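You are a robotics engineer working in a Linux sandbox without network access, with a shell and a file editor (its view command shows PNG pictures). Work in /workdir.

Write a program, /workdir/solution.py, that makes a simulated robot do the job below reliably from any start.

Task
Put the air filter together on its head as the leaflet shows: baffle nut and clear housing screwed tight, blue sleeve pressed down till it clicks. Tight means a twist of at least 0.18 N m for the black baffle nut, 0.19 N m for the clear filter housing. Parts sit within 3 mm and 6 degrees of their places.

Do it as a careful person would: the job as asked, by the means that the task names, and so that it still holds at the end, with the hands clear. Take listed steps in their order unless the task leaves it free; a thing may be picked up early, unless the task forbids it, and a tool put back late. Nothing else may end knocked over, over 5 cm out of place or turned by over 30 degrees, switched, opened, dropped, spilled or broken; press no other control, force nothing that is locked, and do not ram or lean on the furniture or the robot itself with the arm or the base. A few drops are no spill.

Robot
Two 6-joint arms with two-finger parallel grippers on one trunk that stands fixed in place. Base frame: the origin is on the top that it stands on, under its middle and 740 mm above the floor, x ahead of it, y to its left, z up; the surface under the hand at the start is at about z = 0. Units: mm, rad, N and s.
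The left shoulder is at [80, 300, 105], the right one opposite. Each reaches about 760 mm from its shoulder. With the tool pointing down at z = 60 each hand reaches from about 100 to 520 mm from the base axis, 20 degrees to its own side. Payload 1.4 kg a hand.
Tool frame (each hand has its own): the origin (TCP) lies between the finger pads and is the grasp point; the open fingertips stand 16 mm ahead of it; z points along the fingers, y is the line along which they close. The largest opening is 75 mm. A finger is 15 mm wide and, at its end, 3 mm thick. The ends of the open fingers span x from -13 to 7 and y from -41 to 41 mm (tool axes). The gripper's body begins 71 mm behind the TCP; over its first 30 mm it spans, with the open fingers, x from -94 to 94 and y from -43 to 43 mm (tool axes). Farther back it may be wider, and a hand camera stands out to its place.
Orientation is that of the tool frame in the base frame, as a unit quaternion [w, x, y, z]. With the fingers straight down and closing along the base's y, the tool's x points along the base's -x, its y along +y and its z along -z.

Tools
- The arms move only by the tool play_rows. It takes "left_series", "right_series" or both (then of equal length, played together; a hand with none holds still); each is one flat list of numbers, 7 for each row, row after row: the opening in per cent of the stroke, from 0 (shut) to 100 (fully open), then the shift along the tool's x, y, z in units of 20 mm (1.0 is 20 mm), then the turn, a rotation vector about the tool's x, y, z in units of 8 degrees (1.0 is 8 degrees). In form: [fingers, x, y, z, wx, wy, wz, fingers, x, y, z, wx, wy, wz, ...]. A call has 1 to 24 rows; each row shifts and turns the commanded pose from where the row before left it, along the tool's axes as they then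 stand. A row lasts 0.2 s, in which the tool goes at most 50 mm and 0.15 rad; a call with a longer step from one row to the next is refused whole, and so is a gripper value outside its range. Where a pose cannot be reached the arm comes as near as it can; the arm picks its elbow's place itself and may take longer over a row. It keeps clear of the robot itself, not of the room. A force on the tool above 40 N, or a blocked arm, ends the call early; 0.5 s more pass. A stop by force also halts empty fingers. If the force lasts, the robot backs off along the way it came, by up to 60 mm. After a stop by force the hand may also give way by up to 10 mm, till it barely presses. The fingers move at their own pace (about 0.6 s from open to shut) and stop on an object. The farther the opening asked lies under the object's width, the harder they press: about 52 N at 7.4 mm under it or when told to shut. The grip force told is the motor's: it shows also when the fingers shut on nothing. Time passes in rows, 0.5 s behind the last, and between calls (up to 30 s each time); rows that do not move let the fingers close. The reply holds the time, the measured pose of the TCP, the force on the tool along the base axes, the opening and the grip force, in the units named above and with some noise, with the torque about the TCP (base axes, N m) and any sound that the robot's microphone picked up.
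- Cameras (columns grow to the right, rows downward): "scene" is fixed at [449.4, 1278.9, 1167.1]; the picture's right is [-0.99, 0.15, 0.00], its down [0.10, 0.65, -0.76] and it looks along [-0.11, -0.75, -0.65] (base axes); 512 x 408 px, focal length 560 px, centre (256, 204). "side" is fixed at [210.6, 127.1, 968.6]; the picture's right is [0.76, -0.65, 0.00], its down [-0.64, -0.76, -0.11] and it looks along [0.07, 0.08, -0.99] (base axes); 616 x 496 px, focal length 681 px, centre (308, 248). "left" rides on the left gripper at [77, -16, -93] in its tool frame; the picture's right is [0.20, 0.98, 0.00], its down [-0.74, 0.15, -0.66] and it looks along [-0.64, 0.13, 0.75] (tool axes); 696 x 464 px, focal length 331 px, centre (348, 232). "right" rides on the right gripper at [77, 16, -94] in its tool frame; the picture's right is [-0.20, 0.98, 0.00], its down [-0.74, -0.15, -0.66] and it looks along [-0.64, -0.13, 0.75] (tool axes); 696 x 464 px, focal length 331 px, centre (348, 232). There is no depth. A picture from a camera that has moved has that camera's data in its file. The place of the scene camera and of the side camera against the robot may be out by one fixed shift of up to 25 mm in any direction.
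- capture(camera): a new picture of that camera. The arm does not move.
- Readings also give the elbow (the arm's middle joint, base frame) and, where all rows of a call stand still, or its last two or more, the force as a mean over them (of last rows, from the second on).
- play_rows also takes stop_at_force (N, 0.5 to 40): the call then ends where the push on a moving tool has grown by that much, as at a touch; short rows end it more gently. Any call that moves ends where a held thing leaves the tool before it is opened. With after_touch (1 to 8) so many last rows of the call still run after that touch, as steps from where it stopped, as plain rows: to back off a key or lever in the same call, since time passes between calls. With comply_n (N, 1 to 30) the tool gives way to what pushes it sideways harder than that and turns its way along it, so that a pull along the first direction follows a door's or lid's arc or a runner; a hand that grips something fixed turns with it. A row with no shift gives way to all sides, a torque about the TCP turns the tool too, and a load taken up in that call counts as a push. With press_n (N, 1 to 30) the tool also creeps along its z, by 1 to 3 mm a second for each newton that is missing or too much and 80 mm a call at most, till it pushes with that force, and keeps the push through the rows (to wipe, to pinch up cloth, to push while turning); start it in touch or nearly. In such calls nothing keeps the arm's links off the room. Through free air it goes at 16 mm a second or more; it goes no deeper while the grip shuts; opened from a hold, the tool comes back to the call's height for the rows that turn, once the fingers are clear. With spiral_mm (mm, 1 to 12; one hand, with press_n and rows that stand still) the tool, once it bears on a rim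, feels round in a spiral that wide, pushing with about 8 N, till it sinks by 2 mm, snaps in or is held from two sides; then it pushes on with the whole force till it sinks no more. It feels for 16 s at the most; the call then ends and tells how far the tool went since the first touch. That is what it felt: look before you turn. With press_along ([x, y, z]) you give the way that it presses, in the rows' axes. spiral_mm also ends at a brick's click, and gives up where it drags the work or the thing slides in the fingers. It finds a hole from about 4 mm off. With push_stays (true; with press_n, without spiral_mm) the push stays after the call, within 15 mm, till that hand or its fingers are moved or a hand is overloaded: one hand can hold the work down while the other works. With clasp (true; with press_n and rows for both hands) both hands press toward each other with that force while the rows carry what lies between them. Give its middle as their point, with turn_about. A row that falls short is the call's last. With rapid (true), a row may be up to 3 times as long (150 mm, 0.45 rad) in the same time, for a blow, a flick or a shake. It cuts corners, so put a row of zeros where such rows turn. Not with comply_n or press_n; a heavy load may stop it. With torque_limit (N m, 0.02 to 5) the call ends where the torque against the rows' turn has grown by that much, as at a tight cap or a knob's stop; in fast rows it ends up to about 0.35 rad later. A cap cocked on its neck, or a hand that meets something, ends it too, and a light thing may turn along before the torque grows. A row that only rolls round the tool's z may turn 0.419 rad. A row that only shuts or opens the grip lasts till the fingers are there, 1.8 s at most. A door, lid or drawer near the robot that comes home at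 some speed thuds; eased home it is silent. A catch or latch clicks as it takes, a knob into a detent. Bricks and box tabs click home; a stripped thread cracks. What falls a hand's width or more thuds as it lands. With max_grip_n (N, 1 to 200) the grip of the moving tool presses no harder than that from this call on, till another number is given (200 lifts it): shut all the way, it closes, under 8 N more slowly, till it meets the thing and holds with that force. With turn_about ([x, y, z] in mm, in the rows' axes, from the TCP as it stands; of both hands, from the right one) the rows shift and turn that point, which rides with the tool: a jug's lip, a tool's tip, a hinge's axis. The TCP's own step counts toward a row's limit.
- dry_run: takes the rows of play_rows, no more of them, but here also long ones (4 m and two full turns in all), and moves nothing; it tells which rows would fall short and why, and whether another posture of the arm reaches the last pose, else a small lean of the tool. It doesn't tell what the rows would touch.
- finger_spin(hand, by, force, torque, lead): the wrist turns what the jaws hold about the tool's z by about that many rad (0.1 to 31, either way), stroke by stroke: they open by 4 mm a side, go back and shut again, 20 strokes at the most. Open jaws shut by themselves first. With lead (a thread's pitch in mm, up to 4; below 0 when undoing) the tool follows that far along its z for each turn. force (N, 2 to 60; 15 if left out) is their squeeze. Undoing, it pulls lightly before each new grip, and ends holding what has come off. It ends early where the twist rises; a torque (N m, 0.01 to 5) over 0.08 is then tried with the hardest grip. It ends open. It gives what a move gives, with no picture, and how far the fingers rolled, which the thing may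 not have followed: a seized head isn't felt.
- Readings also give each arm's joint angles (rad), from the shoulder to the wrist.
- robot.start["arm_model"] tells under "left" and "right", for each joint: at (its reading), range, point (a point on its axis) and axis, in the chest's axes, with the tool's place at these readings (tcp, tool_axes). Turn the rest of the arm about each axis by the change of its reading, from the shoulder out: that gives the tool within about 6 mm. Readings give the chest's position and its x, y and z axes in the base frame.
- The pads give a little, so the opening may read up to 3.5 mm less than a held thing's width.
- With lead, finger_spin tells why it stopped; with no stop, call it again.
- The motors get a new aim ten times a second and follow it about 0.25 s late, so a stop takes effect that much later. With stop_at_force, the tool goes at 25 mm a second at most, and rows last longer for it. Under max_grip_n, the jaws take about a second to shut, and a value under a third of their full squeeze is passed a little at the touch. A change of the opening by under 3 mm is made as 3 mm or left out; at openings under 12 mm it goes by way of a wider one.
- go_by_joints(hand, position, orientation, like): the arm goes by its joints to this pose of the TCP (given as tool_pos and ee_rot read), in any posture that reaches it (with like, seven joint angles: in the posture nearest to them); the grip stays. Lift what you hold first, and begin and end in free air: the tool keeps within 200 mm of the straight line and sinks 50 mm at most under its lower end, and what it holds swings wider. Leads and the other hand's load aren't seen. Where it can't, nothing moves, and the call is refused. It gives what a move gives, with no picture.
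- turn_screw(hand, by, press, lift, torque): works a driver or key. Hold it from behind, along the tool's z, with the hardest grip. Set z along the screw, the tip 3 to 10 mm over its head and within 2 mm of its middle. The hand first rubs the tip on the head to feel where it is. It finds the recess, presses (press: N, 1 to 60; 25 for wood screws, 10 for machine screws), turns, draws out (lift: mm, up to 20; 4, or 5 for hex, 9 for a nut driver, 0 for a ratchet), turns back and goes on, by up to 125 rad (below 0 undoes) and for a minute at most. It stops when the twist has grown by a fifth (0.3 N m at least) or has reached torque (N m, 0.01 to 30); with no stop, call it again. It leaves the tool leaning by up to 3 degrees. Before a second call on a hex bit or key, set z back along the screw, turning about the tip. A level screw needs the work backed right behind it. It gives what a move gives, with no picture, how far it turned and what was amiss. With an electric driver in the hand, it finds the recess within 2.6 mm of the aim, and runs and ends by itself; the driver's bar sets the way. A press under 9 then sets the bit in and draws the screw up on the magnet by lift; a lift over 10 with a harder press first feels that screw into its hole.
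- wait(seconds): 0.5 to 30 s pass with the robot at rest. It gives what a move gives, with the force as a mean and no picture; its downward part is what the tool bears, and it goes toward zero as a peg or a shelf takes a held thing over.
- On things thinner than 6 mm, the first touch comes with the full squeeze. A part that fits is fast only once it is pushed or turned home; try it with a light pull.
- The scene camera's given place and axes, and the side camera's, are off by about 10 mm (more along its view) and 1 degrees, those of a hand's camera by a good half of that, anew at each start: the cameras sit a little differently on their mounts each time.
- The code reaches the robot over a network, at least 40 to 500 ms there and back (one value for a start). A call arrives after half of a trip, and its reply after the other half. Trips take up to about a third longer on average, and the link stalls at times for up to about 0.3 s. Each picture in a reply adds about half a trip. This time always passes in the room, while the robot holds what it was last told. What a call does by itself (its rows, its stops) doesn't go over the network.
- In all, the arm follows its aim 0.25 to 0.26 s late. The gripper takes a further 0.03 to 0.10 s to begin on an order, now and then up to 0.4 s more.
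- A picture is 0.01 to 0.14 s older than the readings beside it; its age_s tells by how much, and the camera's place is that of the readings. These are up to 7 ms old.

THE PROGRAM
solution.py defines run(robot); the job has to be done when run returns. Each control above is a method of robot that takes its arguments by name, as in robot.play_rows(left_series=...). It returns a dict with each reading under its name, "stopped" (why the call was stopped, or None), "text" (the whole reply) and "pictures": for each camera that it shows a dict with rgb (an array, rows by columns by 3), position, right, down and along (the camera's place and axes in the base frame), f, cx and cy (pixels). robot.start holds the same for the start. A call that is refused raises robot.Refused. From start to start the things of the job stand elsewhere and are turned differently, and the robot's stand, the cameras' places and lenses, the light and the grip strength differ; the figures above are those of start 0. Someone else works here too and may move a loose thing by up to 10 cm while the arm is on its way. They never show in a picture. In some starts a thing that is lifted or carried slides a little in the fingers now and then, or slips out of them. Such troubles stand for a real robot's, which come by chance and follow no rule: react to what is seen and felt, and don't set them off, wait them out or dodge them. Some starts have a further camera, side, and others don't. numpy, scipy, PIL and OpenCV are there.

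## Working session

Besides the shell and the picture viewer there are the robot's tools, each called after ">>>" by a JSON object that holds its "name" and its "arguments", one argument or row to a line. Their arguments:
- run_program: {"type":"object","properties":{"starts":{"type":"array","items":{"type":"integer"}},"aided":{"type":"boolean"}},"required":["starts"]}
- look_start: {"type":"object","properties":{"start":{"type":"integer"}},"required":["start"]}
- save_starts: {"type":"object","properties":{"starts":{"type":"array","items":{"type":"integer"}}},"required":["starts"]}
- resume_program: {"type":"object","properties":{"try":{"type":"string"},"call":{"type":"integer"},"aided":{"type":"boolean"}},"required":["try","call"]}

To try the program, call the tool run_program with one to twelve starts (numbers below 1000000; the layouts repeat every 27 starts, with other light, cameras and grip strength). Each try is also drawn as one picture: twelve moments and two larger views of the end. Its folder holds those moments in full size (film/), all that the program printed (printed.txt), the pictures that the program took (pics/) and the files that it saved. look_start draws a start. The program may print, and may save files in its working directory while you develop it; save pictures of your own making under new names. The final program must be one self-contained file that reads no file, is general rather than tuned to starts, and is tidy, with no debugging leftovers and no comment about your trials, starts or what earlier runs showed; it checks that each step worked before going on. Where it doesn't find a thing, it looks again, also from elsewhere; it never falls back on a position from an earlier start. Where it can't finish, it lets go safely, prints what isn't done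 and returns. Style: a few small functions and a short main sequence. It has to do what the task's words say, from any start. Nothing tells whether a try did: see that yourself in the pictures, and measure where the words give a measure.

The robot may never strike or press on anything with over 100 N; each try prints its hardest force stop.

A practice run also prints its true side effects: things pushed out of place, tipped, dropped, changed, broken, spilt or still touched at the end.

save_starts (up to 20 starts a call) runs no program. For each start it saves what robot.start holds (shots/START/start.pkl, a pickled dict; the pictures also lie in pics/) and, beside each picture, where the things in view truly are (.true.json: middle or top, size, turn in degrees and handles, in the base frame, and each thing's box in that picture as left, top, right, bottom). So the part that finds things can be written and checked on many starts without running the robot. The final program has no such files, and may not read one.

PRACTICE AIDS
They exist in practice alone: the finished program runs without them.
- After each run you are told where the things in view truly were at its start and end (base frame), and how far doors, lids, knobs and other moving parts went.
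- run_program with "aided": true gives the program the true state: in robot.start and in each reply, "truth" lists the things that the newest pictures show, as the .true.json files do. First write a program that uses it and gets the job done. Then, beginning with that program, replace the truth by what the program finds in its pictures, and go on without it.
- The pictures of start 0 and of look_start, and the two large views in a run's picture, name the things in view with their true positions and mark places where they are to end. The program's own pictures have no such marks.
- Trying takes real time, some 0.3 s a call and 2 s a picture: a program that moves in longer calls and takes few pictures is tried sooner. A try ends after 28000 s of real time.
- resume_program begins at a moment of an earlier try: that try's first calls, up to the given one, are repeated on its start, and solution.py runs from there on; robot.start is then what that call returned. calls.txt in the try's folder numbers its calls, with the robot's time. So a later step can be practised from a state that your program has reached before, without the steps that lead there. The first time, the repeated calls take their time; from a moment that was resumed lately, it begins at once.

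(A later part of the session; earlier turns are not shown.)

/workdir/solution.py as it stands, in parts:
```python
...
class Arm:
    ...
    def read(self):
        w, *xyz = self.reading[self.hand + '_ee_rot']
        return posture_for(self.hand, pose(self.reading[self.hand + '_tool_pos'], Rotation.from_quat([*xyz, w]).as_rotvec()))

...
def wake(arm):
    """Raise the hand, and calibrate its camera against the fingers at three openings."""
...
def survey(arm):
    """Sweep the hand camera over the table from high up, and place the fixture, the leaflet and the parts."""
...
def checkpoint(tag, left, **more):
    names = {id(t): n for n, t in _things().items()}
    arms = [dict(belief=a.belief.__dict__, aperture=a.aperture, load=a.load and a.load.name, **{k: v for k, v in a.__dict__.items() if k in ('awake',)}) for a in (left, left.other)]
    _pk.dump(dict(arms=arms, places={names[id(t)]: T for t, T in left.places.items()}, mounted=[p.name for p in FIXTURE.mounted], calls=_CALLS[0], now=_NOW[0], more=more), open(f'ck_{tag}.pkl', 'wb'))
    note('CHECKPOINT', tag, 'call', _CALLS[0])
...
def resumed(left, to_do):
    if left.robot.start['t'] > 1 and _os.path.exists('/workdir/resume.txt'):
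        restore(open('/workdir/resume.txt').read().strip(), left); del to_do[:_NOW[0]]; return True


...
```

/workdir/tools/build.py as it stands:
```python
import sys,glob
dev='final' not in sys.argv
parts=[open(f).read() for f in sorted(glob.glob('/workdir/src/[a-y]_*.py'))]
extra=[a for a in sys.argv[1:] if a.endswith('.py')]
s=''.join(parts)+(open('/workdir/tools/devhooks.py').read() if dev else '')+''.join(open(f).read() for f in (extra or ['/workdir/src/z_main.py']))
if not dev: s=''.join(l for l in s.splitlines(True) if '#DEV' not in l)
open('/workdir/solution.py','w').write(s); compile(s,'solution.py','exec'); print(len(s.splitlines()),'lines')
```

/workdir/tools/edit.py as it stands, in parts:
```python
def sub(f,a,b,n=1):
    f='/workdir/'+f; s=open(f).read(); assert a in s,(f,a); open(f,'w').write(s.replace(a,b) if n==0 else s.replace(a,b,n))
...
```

```bash
cd /workdir; cat src/h_arm.py src/i_plan.py src/j_look.py
```

```text
# ---------------------------------------------------------------- driving an arm

class Trouble(Exception):
    """A step did not work."""


class Arm:
    """One arm, moved in true poses. places maps each thing on the table to its pose; both arms share it."""

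    def __init__(self, robot, hand, places):
        self.robot, self.hand, self.places, self.belief = robot, hand, places, Belief(hand)
        self.mirror, self.reading, self.aperture = np.sign(BASES[hand][1]), robot.start, 75
        self.load, self.other, self.awake, self.sounds, self.setbacks = None, None, False, '', 0

    @property
    def read(self):
        w, *xyz = self.reading[self.hand + '_ee_rot']
        return posture_for(self.hand, pose(self.reading[self.hand + '_tool_pos'], Rotation.from_quat([*xyz, w]).as_rotvec()))

    @property
    def posture(self):
        return self.read + self.belief.error(self.belief.x, self.read)

    @property
    def tool(self):
        return tool_at(self.hand, self.posture)

    @property
    def opening(self):
        return self.reading[self.hand + '_opening']

    def as_read(self, postures):
        return postures - self.belief.error(self.belief.x, postures)

    def slack(self, postures):
        return slack(postures - self.belief.x[OFFSET])

    def where(self, slot):
        return self.belief.thing(slot, self.belief.x, self.read)

    def bodies(self, without=None):
        """All that the arm must keep clear of."""
        upper, fore, _, _, tool = links(self.other.hand, self.other.posture)
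        arm = [(ARM_FOOT, pose(BASES[self.other.hand])), (ARM_LINK, upper), (ARM_LINK, fore), (ARM_HAND, tool)]
        return MAST + arm + [(thing, T) for thing, T in self.places.items() if thing is not without]

    def carried(self):
        own = tool_balls(self.hand, self.opening)
        return own if self.load is None else np.vstack([own, self.load.balls(inv(self.tool) @ self.where(HELD))])

    def play(self, steps, **options):
        """Play steps of the tool (shift and turn in its own axes); returns why it stopped early, if it did."""
        rows = np.column_stack([np.full(len(steps), self.aperture / 0.75), np.divide(steps, [20] * 3 + [8 * DEG] * 3)])
        for first in range(0, len(rows), 24):
            before, options[self.hand + '_series'] = self.read, rows[first:first + 24].ravel().tolist()
            self.reading = self.robot.play_rows(**options)
            self.belief.moved(self.read - before)
            trace(self, 'play_rows', options)  #DEV
            stopped = self.reading['stopped']
            self.sounds += str(self.reading.get('heard', ''))
            if self.load and (self.opening < 2 * self.load.radius - 8 or 'left the tool' in (stopped or '')):
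                self.load.last_seen, self.load = self.tool[:3, 3], None
                raise Trouble('it slipped out of the fingers')
            if stopped:
                return stopped

    def follow(self, postures, pace=35, **options):
        """Go through these true postures, at so many mm a row."""
        q = np.vstack([self.read, self.as_read(postures)])
        q = np.vstack([q[0], through(q, -(-60 // len(postures)))])
        T = tool_at(self.hand, q)
        steps = twist(inv(T[:-1]) @ T[1:])
        effort = np.maximum(np.linalg.norm(steps[:, :3], axis=1), 300 * np.linalg.norm(steps[:, 3:], axis=1)) / pace
        rows = np.r_[0, np.cumsum(effort + 1e-9)]
        marks = np.linspace(0, rows[-1], int(rows[-1]) + 2)
        T = tool_at(self.hand, np.column_stack([np.interp(marks, rows, joint) for joint in q.T]))
        return self.play(twist(inv(T[:-1]) @ T[1:]), **options)

    def slide(self, goal, pace=15):
        """Go straight to a true pose of the tool."""
        start = self.tool
        if self.follow(posture_for(self.hand, start @ twisted(SHARES[:, None] * twist(inv(start) @ goal))), pace):
            raise Trouble('the hand met something')

    def settle(self, goal, within=1.0):
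        """Go straight to a true pose, and make up for what the soft joints leave."""
        for _ in range(3):
            if np.linalg.norm(twist(inv(self.tool) @ goal) * [1, 1, 1, 60, 60, 60]) > within:
                self.slide(goal)

    def travel(self, goal):
        """Go to a true posture by a free way."""
        corners, shortfall = route(self.hand, self.posture, goal, self.carried(), self.bodies())
        note('travel', self.hand, goal, len(corners), 'short %.0f' % shortfall)  #DEV
        if shortfall > 22:
            raise Trouble('there is no free way')
        if self.follow(corners[1:]):
            raise Trouble('the arm was stopped on its way')

    def way_out(self, posture):
        """The freest short way from a posture: back along the fingers, upward, or up from the shoulder."""
        tool = tool_at(self.hand, posture)
        lines = posture_for(self.hand, np.array([backed(tool, 80 * SHARES), raised(tool, 80 * SHARES)]))
        ways = np.vstack([lines, [posture - np.outer(0.25 * SHARES, np.eye(6)[1])]])
        room = clearance(self.hand, ways, self.carried(), self.bodies() + [TABLE])
        merit = np.minimum(room, 20).mean(1) + room.min(1) + 300 * np.minimum(self.slack(ways).min(1), 0)
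        note('way out', merit, room.min(1))  #DEV
        return ways[merit.argmax()]

    def withdraw(self):
        self.follow(self.way_out(self.posture), 20)

    def pressing(self, force):
        """The options of a call that presses straight down, or with a force below zero pulls straight up."""
        lower = tool_at(self.hand, self.as_read(posture_for(self.hand, raised(self.tool, -20 * np.sign(force)))))
        return {'press_n': abs(force), 'press_along': unit((inv(tool_at(self.hand, self.read)) @ lower)[:3, 3]).tolist()}

    def press(self, force, rows, **options):
        return self.play(np.zeros((rows, 6)), **self.pressing(force), **options)

    def grip(self, aperture, force=60):
        self.aperture, self.load = aperture, None
        self.play(np.zeros((1, 6)), max_grip_n=force)

    def picture(self):
        _CALLS[0] += 1  #DEV
        return spy(self, self.robot.capture(camera=self.hand))['pictures'][self.hand]  #DEV
        return self.robot.capture(camera=self.hand)['pictures'][self.hand]

    def look(self):
        view = hand_view(self.picture(), self.tool, self.belief.mount, self.opening, self.mirror)
        view.read = self.read
        return self.corrected(view)

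    def corrected(self, view):
        """The view, with its camera where the arm now believes it to have been."""
        view.camera = self.belief.camera(self.belief.x, view.read)
        return view


# ---------------------------------------------------------------- choosing grasps
# The fingers close across a part's axis. A grasp has a spin about that axis, and a tilt of the fingers against it.

TILTS = np.array([0, 7, 15, 22, 30, 37, 45, 55, 65, 77, 90, 103, 115, 125, 135]) * DEG
TILTS = np.r_[TILTS, -TILTS[1:]]
SPINS = np.arange(0, 360, 12) * DEG
HOVER, FIRST_TURN = 85, 1.0
Move = namedtuple('Move', 'merit arm tilt spin spot')


def spun(T, spin):
    return T @ pose(turn=np.multiply.outer(spin, Z))


def grasp_of(part, tilt):
    """The tool's pose in the part's frame; a flat part is held by the very tips of the fingers."""
    tilt = np.asarray(tilt, float)[..., None]
    if part.height < 20:
        hold, pad = np.where(np.cos(tilt) < 0, part.height - part.hold, part.hold), (1 + 5 * np.sin(tilt) * np.sign(np.cos(tilt))) * X + 16 * Z
    else:
        hold, pad = part.hold, 8 * Z - X
    return pose(hold * Z, -tilt * Y) @ DOWN @ pose(-pad)


def gape(part):
    return min(2 * part.radius + 18, 75)


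def merits(arm, part, ways):
    """How good each of these ways (rows of tool poses) is for the open hand; -inf where it cannot be gone."""
    q, own = posture_for(arm.hand, ways), tool_balls(arm.hand, gape(part))
    ease = arm.slack(q).min(-1)
    heights = ways[..., 2, :3] @ own[:, :3].T + ways[..., 2, 3:] - own[:, 3]
    above = (heights + np.where(own[:, 2] > -20, 20, 0)).min((-1, -2))
    merit, fit = np.full(ease.shape, -np.inf), (ease > 0.04) & (heights.min((-1, -2)) > 0.3) & (above > 3)
    if fit.any():
        room = np.minimum(clearance(arm.hand, q[fit], own, arm.bodies(part)).min(-1), above[fit])
        cost = 12 / np.clip(room, 1, 20) + 0.1 / np.minimum(ease[fit], 0.25) + 0.1 * np.abs(q[fit][:, 0, 5])
        merit[fit] = np.where(room > 3, -cost - 4 * np.abs(ways[fit][:, 0, 2, 1]), -np.inf)
    return merit


def tools_at(T, grasps):
    """The tool's poses for a part at T, by grasp and by spin."""
    return spun(T, SPINS) @ grasps[:, None]


def reach_merits(arm, part, T, grasps):
    """By grasp and spin: how good it is to come along the fingers to a part at T, and to see it meanwhile."""
    tools = tools_at(T, grasps)
    line = place(tools, 16 * Z + np.outer(SHARES[:6], arm.belief.mount[:3, 3] - 16 * Z))
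    view = np.minimum.reduce([gap(place(inv(B), line), body).min(-1) for body, B in arm.bodies(part)])
    return merits(arm, part, backed(tools[:, :, None], np.array([0, 30, HOVER]))) - np.clip(10 - view, 0, 15) / 4


def head_merits(arm, part, grasps):
    """By grasp and spin: how good it is to lower the part onto the head, and to start its thread if it has one."""
    stops = [(part.entry + 3, 0), ((part.entry + part.seat) / 2, 0), (part.seat, 0)]
    stops += [(part.seat, -FIRST_TURN / 2), (part.seat, -FIRST_TURN)] * (part is NUT)
    return merits(arm, part, np.stack([tools_at(spun(raised(arm.places[FIXTURE], z), turn), grasps) for z, turn in stops], 2))


def best_move(arm, take, put, spot=None):
    take = take - arm.setbacks / 4 * RANDOM.exponential(size=take.shape[0])[:, None] - arm.setbacks / 4 * RANDOM.exponential(size=take.shape[1])
    total = take.max(1) + put.max(1) - 0.6 * np.abs(TILTS)
    k = total.argmax()
    return Move(total[k], arm, TILTS[k], SPINS[take[k].argmax()], spot)


def free_spots(arm, part):
    """Poses, in random order, at which the part could rest well within the arm's reach and clear of other things."""
    swing, out = RANDOM.uniform(-1.3, 0.7, 300) * arm.mirror, RANDOM.uniform(230, 480, 300)
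    points = BASES[arm.hand] * [1, 1, 0] + np.column_stack([out * np.cos(swing), out * np.sin(swing), 0 * out])
    room = np.minimum.reduce([gap(place(inv(T), points + 30 * Z), body) for body, T in arm.bodies(part)])
    spots = on_table(points + np.outer(RANDOM.uniform(0, 2 * np.pi, 300), Z))[room > 35 + max(part.radius, part.height / 2)]
    return [spot @ part.rests[k % len(part.rests)] for k, spot in enumerate(spots)]


def plan_move(arm, part, helpers):
    """How to take the part to the head, or else how one of the helpers sets it down where that can be done."""
    grasps = grasp_of(part, TILTS)
    takes, head = {a: reach_merits(a, part, arm.places[part], grasps) for a in {arm, *helpers}}, head_merits(arm, part, grasps)
    best = best_move(arm, takes[arm], head)
    helpers = [helper for helper in helpers if takes[helper].max() > -np.inf]
    for tried, spot in enumerate(free_spots(arm, part)[:120] if helpers else ()):
        if best.merit > -9 - tried / 10:
            break
        onward = best_move(arm, reach_merits(arm, part, spot, grasps), head)
        for helper in helpers if onward.merit > best.merit else ():
            first = best_move(helper, takes[helper], reach_merits(helper, part, spot, grasps), spot)
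            best = max(best, first._replace(merit=first.merit + onward.merit), key=lambda move: move.merit)
    return best


def plan_stroke(arm, part, T):
    """The tilt, first spin and length of the longest clockwise stroke on a part at T."""
    tilts = TILTS[np.abs(TILTS) < 50 * DEG]
    free = merits(arm, part, tools_at(T, grasp_of(part, tilts))[:, :, None]) > -6
    steps = np.cumprod([np.roll(free, k, 1) for k in range(len(SPINS))], 0).sum(0) - 1
    row, first = np.unravel_index(np.argmax(steps - 3 * np.abs(tilts)[:, None]), steps.shape)
    return tilts[row], SPINS[first], steps[row, first] * SPINS[1]


# ---------------------------------------------------------------- looking round

SURVEY = [np.array([swing * DEG, -0.05, 1.29, 1.48, 0.93, 2.0]) for swing in (-55, -35, -15, 5, 30)]
MAST_FOOT = np.concatenate([circle(48, z, 20)[:, 0] for z in (0, 90)])
SURE, CERTAIN = 0.4, 0.6


def wake(arm):
    """Raise the hand, and calibrate its camera against the fingers at three openings."""
    arm.travel(HIGH)
    fits = []
    for aperture in (75, 52, 28):
        arm.grip(aperture)
        fits.append(fit_mount(arm.picture(), arm.opening, arm.mirror))
    arm.belief.mount, arm.awake = max(fits, key=lambda fit: fit[1])[0], True
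    note('mount', np.array([f[1] for f in fits]))  #DEV


def viewpoints(arm, point, distance, leans=(0, 0.6)):
    """Free postures from which the hand camera looks down on the point, past the fingers; the nearest first."""
    side, lean, roll = (RANDOM.uniform(*ends, (2500, 1)) for ends in ((0, 2 * np.pi), leans, (0, 2 * np.pi)))
    cameras = pose(point, side * Z) @ pose(turn=lean * X) @ pose(turn=roll * Z) @ DOWN @ pose(-distance * Z, -0.3 * X)
    q = posture_for(arm.hand, cameras @ inv(arm.belief.mount))
    q = q[arm.slack(q) > 0.08]
    if len(q):
        q = q[clearance(arm.hand, q, arm.carried(), arm.bodies() + [ABOVE_PARTS]) > 30]
    return q[np.argsort(np.linalg.norm(q - arm.posture, axis=1))]


def see_head(arm, view, guess=None):
    found = arm.belief.measure(view, FIXTURE, HEAD, guess, 0.5)
    arm.places[FIXTURE] = arm.where(HEAD)
    return found


def learn_head(arm, view, sighting):
    if FIXTURE not in arm.places:
        arm.belief.put(HEAD, sighting.pose)
    see_head(arm, view, spun(sighting.pose, np.pi * (sighting.pose[:3, 0] @ arm.where(HEAD)[:3, 0] < 0)))


def calibrate(arm):
    """Look at the fixture from three sides, to learn the errors of the joints."""
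    postures = viewpoints(arm, arm.places[FIXTURE][:3, 3] + 30 * Z, 270)
    for roll in (1.6, 0, -1.6):
        arm.travel(postures[np.argmin(np.abs(postures[:, 5] - roll) + np.abs(postures[:, 4] - np.pi / 2))])
        view = arm.look()
        sighting = find(view, FIXTURE, np.eye(4), arm.places[FIXTURE][:3, 3], 90)
        if sighting.score > SURE:
            learn_head(arm, view, sighting)


def sight(arm, view, part, rests):
    """The best sighting of the part in a view, leaving out all else that is known to stand there."""
    hulls = [(np.eye(4), MAST_FOOT), (arm.places[LEAFLET], LEAFLET_EDGES[:, 0]), (arm.places[FIXTURE], FIXTURE.stack())]
    hulls += [(T, thing.hull) for thing, T in arm.places.items() if thing not in (part, LEAFLET)]
    view.known = np.any([arm.corrected(view).patch(T, hull) for T, hull in hulls], 0)
    sighting = max((find(view, part, rest) for rest in rests), key=lambda s: s.score)
    keep(view, part, sighting)  #DEV
    note('  sight', part.name, '%.2f' % sighting.score, sighting.pose[:3, 3] if sighting.score else '', sighting.rest[2, 2])  #DEV
    return sighting


def learn_place(arm, part, sighting):
    """Make a sighted part the arm's target."""
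    T, rest = sighting.pose, sighting.rest
    if is_round(part, rest):
        T = frame(T[:3, 3], T[:3, 2], rest[:3, 0])
    arm.belief.rest = rest
    arm.belief.put(TARGET, T @ inv(rest), 1e-3 if is_round(part, rest) else 0.2)
    arm.belief.measure(sighting.view, part, TARGET, T, 0.3)
    arm.places[part] = arm.where(TARGET)
    part.last_seen = arm.places[part][:3, 3]
    note('   at', part.name, place(arm.places[part], part.height / 2 * Z))  #DEV


def survey(arm):
    """Sweep the hand camera over the table from high up, and place the fixture, the leaflet and the parts."""
    arm.grip(0, 5)
    views = []
    for posture in SURVEY:
        arm.follow(posture[None])
        views.append(arm.look())
    sightings = sorted((find(view, FIXTURE, np.eye(4)) for view in views), key=lambda s: -s.score)
    note('fixture', np.array([s.score for s in sightings]))  #DEV
    if sightings[0].score < SURE / 2:
        raise Trouble('the filter head was not found')
    for sighting in sightings[:max(1, sum(s.score > SURE for s in sightings))]:
        arm.belief.moved(1.0)
        learn_head(arm, sighting.view, sighting)
    fixed = [View(picture) for name, picture in arm.robot.start['pictures'].items() if name not in BASES]
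    arm.places[LEAFLET] = find_leaflet([arm.corrected(view) for view in views] + fixed)[0] @ LEAFLET_FACE
    calibrate(arm)
    for part in reversed(PARTS):
        sighting = max((sight(arm, view, part, part.rests[:1]) for view in views), key=lambda s: s.score)
        if sighting.score > SURE:
            arm.belief.moved(1.0)
            learn_place(arm, part, sighting)
    note('leaflet', (arm.places[LEAFLET] @ inv(LEAFLET_FACE))[:3, 3], 'head', arm.belief.x[HEAD] / [1, 1, DEG], 'offsets', arm.belief.x[OFFSET] / DEG)  #DEV


def search(arm, part):
    """Look for a part from one place after another, beginning where it was last seen."""
    near, sightings = part.last_seen * [1, 1, 0], []
    points = sorted(grid((170, 350, 530), (-220, -40, 140, 320, 500), [0]), key=lambda point: np.linalg.norm(point - near))
    for point in [near] + points:
        for posture in viewpoints(arm, point, 300)[:1]:
            arm.travel(posture)
            sighting = sight(arm, arm.look(), part, part.rests)
            if sighting.score > SURE:
                sightings.append(sighting)
        if sum(s.score for s in sightings if np.linalg.norm((s.pose - sightings[-1].pose)[:3, 3]) < 25) > CERTAIN:
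            break
    if not sightings:
        raise Trouble('it is nowhere to be seen')
    learn_place(arm, part, max(sightings, key=lambda s: s.score))


def inspect(arm, part):
    """How high the part stands on the head, seen at a slant; None if it is not there."""
    on_head(part, True)
    for posture in viewpoints(arm, arm.places[FIXTURE][:3, 3] + (part.seat + part.height / 2) * Z, 200, (0.6, 0.9))[:1]:
        arm.travel(posture)
    view = arm.look()
    see_head(arm, view)
    on_head(part, False)
    view, head = arm.corrected(view), arm.where(HEAD)
    tries = raised(head, np.arange(part.seat - 4, part.entry))
    T = tries[np.argmax(view.agreement(tries, part.outline(view.eye(tries[0])), 1))]

    def outline(eye):
        lines = part.outline(eye)
        return lines[~hidden(lines[:, 0] + T[2, 3] * Z, view.eye(head), FIXTURE.boxes, FIXTURE.solids)]

    fit = view.fit(T, outline, T, spread((0.8, 0.8, 3), 1.5 * DEG), (4, 3, 2, 2))
    note('INSPECT', part.name, '%.2f' % fit.share, twist(inv(head) @ fit.pose) / [1, 1, 1, DEG, DEG, DEG], 'colour %.2f' % colour_match(view, view.likeness(part.colour), part, fit.pose))  #DEV
    sketch(view, part, T, fit)  #DEV
    on_head(part, fit.share > SURE)
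    return fit.pose[2, 3] if fit.share > SURE else None


def see_load(arm, view):
    """Measure how the part sits in the fingers, whether it has slid or not, and mask it."""
    slid = copy.deepcopy(arm.belief)
    slid.P[HELD, HELD] += spread((5, 0.1, 5), (0, 0.15, 0))
    firm = arm.belief.measure(view, arm.load, HELD)
    if firm < 0.8 and slid.measure(view, arm.load, HELD) > firm + 0.08:
        arm.belief = slid
        note('  SLID', slid.x[HELD])  #DEV
    arm.corrected(view).cover(arm.where(HELD), arm.load.hull)
```

```bash
cd /workdir; cat src/k_steps.py src/z_main.py tools/devhooks.py
```

```text
# ---------------------------------------------------------------- taking and setting down

def clasp(arm, part, force):
    arm.grip(0, force)
    if abs(arm.opening - 2 * part.radius) > 6:
        release(arm, part)
        raise Trouble('the fingers missed it')


def take(arm, part, T):
    """Grip the part, which stands at T between the fingers, as the arm's load."""
    clasp(arm, part, 45)
    held = inv(arm.tool) @ T
    arm.belief.grasp = frame(held[:3, 3] * [1, 0, 1], held[:3, 2] * [1, 0, 1], held[:3, 0] * [1, 0, 1])
    arm.belief.reset(HELD, 0, spread((1.2, 0.6, 1.2), np.array([0.7, 1.5, 0.01]) * DEG))
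    arm.load = part


def release(arm, part):
    arm.grip(gape(part))
    arm.withdraw()


def holding_at(arm, T):
    """The tool's pose that brings the load to T."""
    return T @ inv(arm.where(HELD)) @ arm.tool


def pick(arm, part, tilt, spin):
    """Take the part off the table, looking at it again and again on the way."""
    grasp, expected = spun(np.eye(4), spin) @ grasp_of(part, tilt), arm.places[part]
    arm.grip(gape(part))
    arm.travel(posture_for(arm.hand, backed(expected @ grasp, HOVER)))
    sighting = confirm(arm.look(), part, expected)
    note('  confirm %.2f' % sighting.score, sighting.pose[:3, 3]); keep(sighting.view, part, sighting)  #DEV
    if sighting.score < 0.5:
        del arm.places[part]
        raise Trouble('it is no longer in its place')
    learn_place(arm, part, sighting)
    if np.linalg.norm(twist(inv(expected) @ arm.places[part]) * [1, 1, 1, 100, 100, 100]) > 14:
        raise Trouble('it stands elsewhere')
    for distance in (28, 8):
        arm.settle(backed(arm.where(TARGET) @ grasp, distance), 1.5)
        if not arm.belief.measure(arm.look(), part, TARGET):
            arm.withdraw()
            raise Trouble('it has been moved')
    arm.settle(arm.where(TARGET) @ grasp)
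    take(arm, part, spun(arm.where(TARGET), spin))
    del arm.places[part]
    lifted = backed(arm.tool, HOVER)
    arm.slide(raised(arm.tool, 10))
    arm.slide(lifted, 25)
    see_load(arm, arm.look())


def set_down(arm, spots):
    """Set the load down gently on the first of the spots that the hand can serve."""
    part, grasp = arm.load, (inv(arm.where(HELD)) @ arm.tool)[None]
    for spot in spots:
        merit = reach_merits(arm, part, raised(spot, 2), grasp)[0]
        if merit.max() > -np.inf:
            break
    else:
        raise Trouble('there is no place to set it down')
    spot = spun(spot, SPINS[merit.argmax()])
    arm.travel(posture_for(arm.hand, raised(holding_at(arm, spot), 50)))
    see_load(arm, arm.look())
    arm.settle(raised(holding_at(arm, spot), 12), 2)
    arm.press(2, 8)
    arm.places[part] = spot
    release(arm, part)


def fetch(arm, part):
    """Take the part for the head; where no grasp serves for both, first set it down in a better way."""
    move = plan_move(arm, part, [arm])
    if move.merit == -np.inf:
        if not arm.other.awake:
            wake(arm.other)
        arm.travel(HIGH)
        move = plan_move(arm, part, [arm, arm.other])
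    note('PLAN', part.name, '%.1f' % move.merit, move.arm.hand, 'tilt %.0f' % (move.tilt / DEG), '' if move.spot is None else move.spot[:3, 2:].T)  #DEV
    if move.merit == -np.inf:
        del arm.places[part]
        raise Trouble('it cannot be reached')
    pick(move.arm, part, move.tilt, move.spin)
    if move.spot is not None:
        set_down(move.arm, [move.spot] + free_spots(arm, part))
    if move.arm is not arm:
        move.arm.travel(HIGH)


# ---------------------------------------------------------------- work at the head

def stance(arm):
    """Where the load's lower face is, in the fixture's frame."""
    return (inv(arm.where(HEAD)) @ arm.where(HELD))[:3, 3]


def over_stud(arm, spin, height):
    """The tool's pose that holds the load on the stud's axis."""
    return holding_at(arm, spun(raised(arm.where(HEAD), height), spin))


def align(arm, spin):
    """Bring the load onto the stud's axis above the stack, checked by sight."""
    for _ in range(4):
        view = arm.look()
        see_load(arm, view)
        see_head(arm, view)
        note('align miss', stance(arm))  #DEV
        if np.linalg.norm((stance(arm) - arm.load.entry * Z) * [1, 1, 0.3]) < 1.5 and angle(arm.where(HELD)[:3, 2], Z) < 2 * DEG:
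            return
        arm.settle(over_stud(arm, spin, arm.load.entry))


def lower(arm, spin):
    """Lower the load to its guide in short steps, each making up for the drift of the last, unless it is held up."""
    lag = 0
    while stance(arm)[2] > arm.load.touch + 1 and lag < 6:
        goal = max(stance(arm)[2] - 5, (stance(arm)[2] + 3 * arm.load.touch) / 4 - 0.5)
        arm.slide(over_stud(arm, spin, goal), 6)
        lag = 0.7 * lag + stance(arm)[2] - goal


def sink(arm):
    """Let the load down until it is home or bears on something."""
    before = np.inf
    while arm.load.seat + 1.5 < stance(arm)[2] < before - 1.5:
        before = stance(arm)[2]
        arm.press(4, min(24, 2 + int((before - arm.load.seat) / 2.5)))


def start_thread(arm):
    """Give the load a first turn under light pressure, and try by a pull whether its thread has caught."""
    axis = arm.where(HELD)
    arm.follow(posture_for(arm.hand, spun(axis, -FIRST_TURN * SHARES) @ inv(axis) @ arm.tool), **arm.pressing(3))
    before = stance(arm)[2]
    arm.press(-5, 3)
    if stance(arm)[2] > before + 3.5:
        raise Trouble('its thread did not catch')


def insert(arm):
    """Put the load on the head and let go of it."""
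    part = arm.load
    if np.hypot(*stance(arm)[:2]) < 30:
        arm.slide(raised(arm.tool, part.entry + 3 - stance(arm)[2]), 8)
    merit = head_merits(arm, part, (inv(arm.where(HELD)) @ arm.tool)[None])[0]
    if merit.max() == -np.inf:
        return set_down(arm, free_spots(arm, part))
    spin = SPINS[merit.argmax()]
    arm.travel(posture_for(arm.hand, over_stud(arm, spin, part.entry + 3)))
    align(arm, spin)
    checkpoint('over_' + part.name.split()[-1], arm, spin=spin)  #DEV
    lower(arm, spin)
    if part is not HOUSING:
        sink(arm)
    if part is NUT or stance(arm)[2] > part.caught:
        arm.press(5, 2, spiral_mm=4)
        sink(arm)
    if stance(arm)[2] > part.caught:
        raise Trouble('it did not go on')
    if part is NUT:
        start_thread(arm)
    on_head(part, True)
    release(arm, part)


def reach_onto_head(arm, part, height):
    """Bring the open fingers round a part on the head; returns the tool's poses along its longest clockwise stroke."""
    tilt, first, length = plan_stroke(arm, part, raised(arm.where(HEAD), height))
    note('STROKE', tilt / DEG, length / DEG)  #DEV
    if length < 0.5:
        raise Trouble('there is no room to grip it')
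    stroke = spun(pose(height * Z), first - length * np.linspace(0, 1, 21)) @ grasp_of(part, tilt)
    if part is SLEEVE:
        stroke = stroke[10:]
    arm.grip(gape(part))
    way_in = arm.way_out(posture_for(arm.hand, arm.where(HEAD) @ stroke[0]))[::-1]
    arm.travel(way_in[0])
    arm.follow(way_in, 20)
    arm.settle(arm.where(HEAD) @ stroke[0], 2)
    see_head(arm, arm.look())
    arm.settle(arm.where(HEAD) @ stroke[0], 1.5)
    return arm.where(HEAD) @ stroke


def take_off_head(arm, part, height):
    """Take hold of a part that sits badly on the head."""
    grasp = reach_onto_head(arm, part, height)[0]
    take(arm, part, frame(arm.where(HEAD)[:3, 3] + height * Z, Z, np.cross(grasp[:3, 1], Z)))
    on_head(part, False)


def turn_once(arm, part, stroke, force, pace, torque):
    """Grip, turn along the stroke and go back open. Tells whether the torque stopped the turn."""
    clasp(arm, part, force)
    stopped = arm.follow(posture_for(arm.hand, stroke[1:]), pace, torque_limit=torque)
    arm.grip(gape(part))
    reached = np.argmin(np.linalg.norm(turn_of(inv(stroke) @ arm.tool), axis=1))
    arm.follow(posture_for(arm.hand, stroke[reached::-1]), 42)
    arm.settle(stroke[0], 2)
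    return 'torque' in (stopped or '')


def screw_tight(arm, part):
    """Run the part down its thread in quick strokes and tighten it in a slow one. Tells whether it is tight."""
    stroke = reach_onto_head(arm, part, part.seat + 1)
    checkpoint('stroke_' + part.name.split()[-1], arm, stroke=stroke)  #DEV
    tight = any(turn_once(arm, part, stroke, 25, 35, 0.12) and turn_once(arm, part, stroke, 60, 12, TIGHT) for _ in range(20))
    arm.withdraw()
    return tight


def press_home(arm, part):
    """Press the part down, harder and harder, until it is heard to click. Tells whether it was."""
    def clicked():
        return 'snap' in arm.sounds or 'click' in arm.sounds

    if not clicked():
        reach_onto_head(arm, part, part.seat + 1)
        clasp(arm, part, 60)
        for force in (10, 15, 20, 25, 30):
            if not clicked():
                arm.press(force, 4)
        arm.press(1, 6)
        release(arm, part)
    return clicked()


# ---------------------------------------------------------------- the job

def mount(arm, part):
    """Do whatever the part needs next, until it is fast and seen to be home."""
    fasten = {NUT: screw_tight, HOUSING: screw_tight, SLEEVE: press_home}.get(part)
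    fast, arm.sounds, arm.setbacks = fasten is None, '', 0
    for _ in range(30):
        try:
            if arm.other.load:
                set_down(arm.other, free_spots(arm, part))
            elif arm.load:
                insert(arm)
            elif part in arm.places:
                fetch(arm, part)
            elif (height := inspect(arm, part)) is None:
                search(arm, part)
            elif fast and abs(height - part.seat) < 3:
                return
            elif fasten and height < part.caught:
                fast = fasten(arm, part)
            else:
                take_off_head(arm, part, height)
        except (Trouble, arm.robot.Refused) as trouble:
            print(f'{part.name}: {trouble}')
            arm.setbacks += 1
            note('TROUBLE', part.name, trouble)  #DEV
    raise Trouble(f'the {part.name} could not be mounted')


def clear_away(arm):
    """Set down what the hand still holds, and raise it."""
    try:
        if arm.load:
            set_down(arm, free_spots(arm, arm.load))
        if arm.awake:
            arm.travel(HIGH)
    except (Trouble, arm.robot.Refused) as trouble:
        print(f'The {arm.hand} hand stays where it is: {trouble}')


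def run(robot):
    places, to_do = {}, list(PARTS)
    left, right = Arm(robot, 'left', places), Arm(robot, 'right', places)
    left.other, right.other = right, left
    try:
        if not resumed(left, to_do):  #DEV
            wake(left)
            survey(left)
            checkpoint('survey', left)  #DEV
        while to_do:
            _NOW[0] = PARTS.index(to_do[0])  #DEV
            mount(left, to_do[0])
            to_do.pop(0)
            _NOW[0] += 1; checkpoint('done_' + PARTS[_NOW[0] - 1].name.split()[-1], left)  #DEV
    except (Trouble, robot.Refused) as trouble:
        print(f'Giving up, as {trouble}. Not done:', ', '.join(part.name for part in to_do))
    clear_away(right)
    clear_away(left)

import pickle as _pk, os as _os, time as _time
np.set_printoptions(precision=2, suppress=True, linewidth=200)
_NOW = [0]; _LOG = [None]; _N = [0]; _CALLS = [0]
def note(*a):
    if _LOG[0] is None: _LOG[0] = open('log.txt', 'w')
    print(*a, file=_LOG[0], flush=True)
def trace(arm, control, arguments):
    _CALLS[0] += 1
    r, h = arm.reading, arm.hand; T = arm.tool
    opts = ' '.join(f'{k}={np.round(v, 2)}' for k, v in arguments.items() if 'series' not in k and k not in ('hand', 'press_along', 'turn_about'))
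    n = sum(len(v) // 7 for k, v in arguments.items() if 'series' in k)
    extra = {k: v for k, v in r.items() if k not in ('t', 'text', 'stopped', 'pictures', 'truth') and not k.startswith(('left_', 'right_', 'chest')) and 'joints allow' not in k}
    held = ''
    if arm.load is not None and FIXTURE in arm.places and arm.belief.P[HEAD, HEAD].any():
        rel = inv(arm.where(HEAD)) @ arm.where(HELD)
        if np.hypot(*rel[:2, 3]) < 30: held = 'rel %s' % rel[:3, 3].round(1)
    note(f'#{_CALLS[0]} t={r["t"]:.0f} {h[0]} {control[:6]}{n} {opts}', T[:3, 3].round(1), held, 'F', *r[h + '_force'], 'M', *r[h + '_moment'], 'op', r[h + '_opening'], r[h + '_finger_force'], (r['stopped'] or '')[:110], extra or '')
    spy(arm, r)
    if control != 'play_rows':
        note('   TEXT', ' | '.join(l for l in r['text'].split('\n') if not l.startswith(('left_', 'right_', 'chest', 't:')) and 'joints allow' not in l))
def sketch(view, thing, prior, fit):
    _os.makedirs('fits', exist_ok=True)
    im = cv2.resize(view.rgb.astype(np.uint8), None, fx=2, fy=2, interpolation=cv2.INTER_CUBIC)
    for T, c in ((prior, (255, 0, 255)), (fit.pose, (0, 255, 0))):
        uv = view.project(T, thing.outline(view.eye(T))[:, 0])
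        for u, f in zip(uv, view.sample(view.free, uv)):
            if np.abs(u).max() < 3000: cv2.circle(im, tuple(int(round(2 * k + .5)) for k in u), 1, c if f else (255, 0, 0), -1 if c[1] else 1) if c[1] else cv2.circle(im, tuple(int(round(2 * k + .5)) for k in u), 0, c, -1)
    name = f'fits/{_CALLS[0]:03d}_{_N[0]:03d}_{thing.name.split()[-1]}'; _N[0] += 1
    cv2.imwrite(name + '.jpg', im[..., ::-1], [1, 90])
    _pk.dump(dict(rgb=view.rgb.astype(np.uint8), f=view.f, camera=view.camera, free=np.packbits(view.free), prior=prior, pose=fit.pose, share=fit.share), open(name + '.pkl', 'wb')) if KEEP[0] else None
KEEP = [True]
def keep(view, part, s):
    if _CALLS[0] < 27: return
    _os.makedirs('fits', exist_ok=True)
    _pk.dump(dict(rgb=view.rgb.astype(np.uint8), f=view.f, camera=view.camera, free=np.packbits(view.free), known=np.packbits(view.known | (view.free > 9)), prior=s.pose, pose=s.pose, share=s.score), open(f'fits/{_CALLS[0]:03d}_sight_{part.name.split()[-1]}.pkl', 'wb'))
_TRUE = {}
def spy(arm, reply):
    for t in reply.get('truth') or ():
        if arm.load is None and FIXTURE.mounted and t['name'].endswith(FIXTURE.mounted[-1].name) and t['name'] in _TRUE and (_TRUE[t['name']]['centre'], _TRUE[t['name']]['tilt']) != (t['centre'], t['tilt']): note('    NOW', t['name'], t['centre'], 'tilt', t['tilt'])
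        _TRUE[t['name']] = t
        if arm.load is not None and t['name'].endswith(arm.load.name) and FIXTURE.mounted:
            stud = [v for k, v in _TRUE.items() if k.endswith(FIXTURE.mounted[-1].name)]
            d = np.array(t['centre']) - np.array(stud[0]['centre']) * [1, 1, 0]
            held = arm.where(HELD); b = place(held, arm.load.height / 2 * Z) - arm.where(HEAD)[:3, 3]
            if np.hypot(*d[:2]) < 30: note('    TRUTH middle', d, 'tilt', t['tilt'], 'believed', b.round(1), 'tilt %.1f' % (angle(held[:3, 2], Z) / DEG), 'lower face', (held[:3, 3] - arm.where(HEAD)[:3, 3]).round(1))
    return reply
def _things(): return {t.name if hasattr(t, 'name') else 'leaflet': t for t in (*PARTS, FIXTURE, LEAFLET)}
def checkpoint(tag, left, **more):
    names = {id(t): n for n, t in _things().items()}
    arms = [dict(belief=a.belief.__dict__, aperture=a.aperture, load=a.load and a.load.name, **{k: v for k, v in a.__dict__.items() if k in ('awake',)}) for a in (left, left.other)]
    _pk.dump(dict(arms=arms, places={names[id(t)]: T for t, T in left.places.items()}, mounted=[p.name for p in FIXTURE.mounted], calls=_CALLS[0], now=_NOW[0], more=more), open(f'ck_{tag}.pkl', 'wb'))
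    note('CHECKPOINT', tag, 'call', _CALLS[0])
def restore(path, left):
    d, things = _pk.load(open(path, 'rb')), _things()
    left.places.update({things[n]: T for n, T in d['places'].items()})
    _NOW[0] = d.get('now', len(d['mounted'])); FIXTURE.mounted = tuple(things[n] for n in d['mounted']); _CALLS[0] = d['calls']
    for a, s in zip((left, left.other), d['arms']):
        a.belief.__dict__.update(s.pop('belief')); a.load = things.get(s.pop('load')); a.__dict__.update(s)
    return d['more']
def resumed(left, to_do):
    if left.robot.start['t'] > 1 and _os.path.exists('/workdir/resume.txt'):
        restore(open('/workdir/resume.txt').read().strip(), left); del to_do[:_NOW[0]]; return True
```

```bash
cd /workdir; python3 - <<'EOF'
exec(open('/workdir/tools/edit.py').read())
sub('src/z_main.py', """        if not resumed(left, to_do):  #DEV
            wake(left)
            survey(left)
            checkpoint('survey', left)  #DEV
""", """        fresh = not resumed(left, to_do)  #DEV
        wake(left)
        survey(left)
        fresh and checkpoint('survey', left)  #DEV
""")
EOF
cat tools/edit.py
python3 - <<'EOF'
s=open('/workdir/tools/build.py').read()
s=s.replace("if not dev:", "if dev: s=s.replace('        wake(left)\\n        survey(left)\\n','        fresh and wake(left)\\n        fresh and survey(left)\\n')\nif not dev:")
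open('/workdir/tools/build.py','w').write(s)
EOF
python3 tools/build.py; grep -n "fresh" solution.py; W=200 tools/lg runs/023_start250 . | grep -E "INSPECT|NOW|TROUBLE|PLAN|STROKE" | head -60
```

```text
def sub(f,a,b,n=1):
    f='/workdir/'+f; s=open(f).read(); assert a in s,(f,a); open(f,'w').write(s.replace(a,b) if n==0 else s.replace(a,b,n))
def between(f,a,b,new):
    f='/workdir/'+f; s=open(f).read(); i=s.index(a); j=s.index(b,i+1) if b else len(s); open(f,'w').write(s[:i]+new+s[j:])
1481 lines
1469:        fresh = not resumed(left, to_do)  #DEV
1470:        fresh and wake(left)
1471:        fresh and survey(left)
1472:        fresh and checkpoint('survey', left)  #DEV
PLAN swirl ring -3.2 left tilt 7 
 NOW white swirl ring [358.0, 157.0, 71.0] tilt 0
INSPECT swirl ring 0.55 [0.03 -0.08 64.72 0.18 -0.04 0.] colour 0.14
PLAN filter element -2.5 left tilt 15 
TROUBLE filter element it has been moved
PLAN filter element -2.6 left tilt 15 
TROUBLE filter element it is no longer in its place
INSPECT filter element 0.10 [0.02 0.04 122.98 -0.15 0.26 -0.] colour 0.01
PLAN filter element -3.4 left tilt 15 
 NOW bronze filter element [358.0, 158.0, 92.0] tilt 0
INSPECT filter element 0.75 [0.12 -0.18 75.49 -1.08 -0.2 0.] colour 0.57
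PLAN baffle nut -2.5 left tilt 7 
INSPECT baffle nut 0.65 [-0.26 0.22 113.45 -0.2 -0.23 -0.] colour 0.43
STROKE 0.0 240.00000000000003
 NOW black baffle nut [358.0, 158.0, 118.0] tilt 0
 NOW black baffle nut [359.0, 158.0, 118.0] tilt 0
 NOW black baffle nut [359.0, 158.0, 117.0] tilt 0
 NOW black baffle nut [358.0, 158.0, 117.0] tilt 0
 NOW black baffle nut [359.0, 158.0, 117.0] tilt 0
 NOW black baffle nut [359.0, 158.0, 116.0] tilt 0
 NOW black baffle nut [359.0, 158.0, 115.0] tilt 0
 NOW black baffle nut [359.0, 158.0, 114.0] tilt 0
INSPECT baffle nut 0.80 [-0.46 0.25 109. 0.03 -1.11 -0.] colour 0.60
PLAN filter housing -4.0 left tilt 77 
 NOW clear filter housing [359.0, 158.0, 111.0] tilt 0
INSPECT filter housing 0.68 [-0.04 0.62 61.27 -0.31 -0.12 -0.] colour 0.51
STROKE 0.0 240.00000000000003
 NOW clear filter housing [358.0, 158.0, 110.0] tilt 0
 NOW clear filter housing [359.0, 158.0, 110.0] tilt 0
 NOW clear filter housing [359.0, 158.0, 109.0] tilt 0
 NOW clear filter housing [358.0, 158.0, 109.0] tilt 0
 NOW clear filter housing [359.0, 158.0, 109.0] tilt 0
 NOW clear filter housing [359.0, 158.0, 108.0] tilt 0
 NOW clear filter housing [358.0, 158.0, 108.0] tilt 0
 NOW clear filter housing [359.0, 158.0, 107.0] tilt 0
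 NOW clear filter housing [359.0, 158.0, 106.0] tilt 0
 NOW clear filter housing [358.0, 158.0, 106.0] tilt 0
 NOW clear filter housing [359.0, 158.0, 106.0] tilt 0
INSPECT filter housing 0.65 [0.19 0.13 54.87 -0.02 -0.06 0.] colour 0.35
PLAN guard sleeve -2.6 left tilt 22 
INSPECT guard sleeve 0.85 [-0.32 0. 57.91 -0.53 -0.28 -0.] colour 0.56
STROKE 0.0 240.00000000000003
 NOW blue guard sleeve [358.0, 158.0, 88.0] tilt 0
 NOW blue guard sleeve [358.0, 158.0, 87.0] tilt 0
 NOW blue guard sleeve [359.0, 158.0, 87.0] tilt 0
INSPECT guard sleeve 0.77 [0.11 0.28 56.91 -0.64 -0.52 -0.] colour 0.45
```

```bash
cd /workdir; ls shots | sort -n | tr '\n' ' '; ls shots/26 shots/26/pics; cat shots/26/pics/000_scene.true.json | head -c 2500; cat /tmp/t1.py
```

```text
0 1 2 3 4 5 6 7 8 9 10 11 12 13 14 15 16 17 18 19 20 21 22 23 24 25 26 27 28 29 30 31 32 33 34 35 36 37 38 39 shots/26:
pics
start.pkl

shots/26/pics:
000_left.json
000_left.png
000_left.true.json
000_right.json
000_right.png
000_right.true.json
000_scene.json
000_scene.png
000_scene.true.json
000_side.json
000_side.png
000_side.true.json
{"time_s": 0.0, "things": [{"name": "white swirl ring", "centre": [285.0, 36.0, 5.0], "size": [34.0, 32.0, 10.0], "yaw": -139.0, "tilt": 0, "foot_top_z": [0.0, 10.0], "box": [290, 202, 304, 214]}, {"name": "bronze filter element", "centre": [252.0, -23.0, 16.0], "size": [26.0, 25.0, 32.0], "yaw": 132.0, "tilt": 0, "foot_top_z": [0.0, 32.0], "box": [277, 182, 287, 197]}, {"name": "black baffle nut", "centre": [692.0, 67.0, 6.0], "size": [32.0, 30.0, 12.0], "yaw": -105.0, "tilt": 0, "foot_top_z": [0.0, 12.0], "box": [221, 331, 237, 347]}, {"name": "clear filter housing", "centre": [201.0, 83.0, 23.0], "size": [47.0, 46.0, 100.0], "yaw": -5.0, "tilt": 90, "foot_top_z": [0.0, 46.0], "box":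 [310, 176, 349, 204]}, {"name": "blue guard sleeve", "centre": [403.0, 167.0, 31.0], "size": [55.0, 54.0, 62.0], "yaw": -64.0, "tilt": 0, "foot_top_z": [0.0, 62.0], "box": [315, 234, 342, 270]}, {"name": "filter leaflet", "centre": [453.0, -215.0, 133.0], "size": [420.0, 193.0, 265.0], "yaw": 163.0, "tilt": 0, "foot_top_z": [0.0, 265.0], "box": [67, 87, 263, 291]}]}exec(open('/workdir/tools/lib.py').read())
import time
for n in (eval(sys.argv[1])):
    a,b,F=fake(n); teleport(a,HIGH); line=f'{n:2d}'; t0=time.time()
    for part in PARTS:
        m=plan_move(a,part,[a]); tag=''
        if m.merit==-np.inf: teleport(b,HIGH); m=plan_move(a,part,[a,b]); tag='R'+m.arm.hand[0]
        line+=f' | {m.merit:5.1f} {m.tilt/DEG:4.0f} '+tag+('via'+('L' if m.spot[2,2]==0 else 'U') if m.spot is not None else '    ')
        del a.places[part]; on_head(part,True)
        if part in PARTS[2:]:
            t,s,l=plan_stroke(a,part,raised(a.places[F],part.seat+1)); line+=f' ({t/DEG:.0f},{l/DEG:.0f})'
    print(line,'%.0fs'%(time.time()-t0),flush=True)
```

>>> {"name": "look_start", "arguments": {
  "start": 26
}}

```text
t: 0.0
left_tool_pos: [398.8, 297.2, 131.4]
left_ee_rot: [0.002, -0.002, 1.0, -0.002]
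left_force: [-0.6, 0.2, 0.2]
left_moment: [0.02, 0.02, 0.03]
left_opening: 74.9
left_finger_force: 0.1
left_joint angles: [0.005, 0.435, 0.0, 1.269, 1.435, 1.566, 0.009]
left_elbow: [191.1, 299.0, 345.1]
right_tool_pos: [307.1, -298.0, 130.5]
right_ee_rot: [0.001, 0.002, 1.0, 0.002]
right_force: [-0.5, 1.3, -0.1]
right_moment: [0.0, 0.0, 0.01]
right_opening: 74.9
right_finger_force: 0.1
right_joint angles: [0.005, 0.072, 0.0, 1.73, 1.34, 1.567, 0.009]
right_elbow: [99.0, -300.1, 368.0]
chest position: [-0.0, -0.2, 105.0]
chest axes: [[1.0, 0.0, 0.0], [0.0, 1.0, 0.0], [0.0, 0.0, 1.0]]
pictures: runs/024_start26/pics/000_scene.png, runs/024_start26/pics/000_right.png, runs/024_start26/pics/000_left.png, runs/024_start26/pics/000_side.png
```

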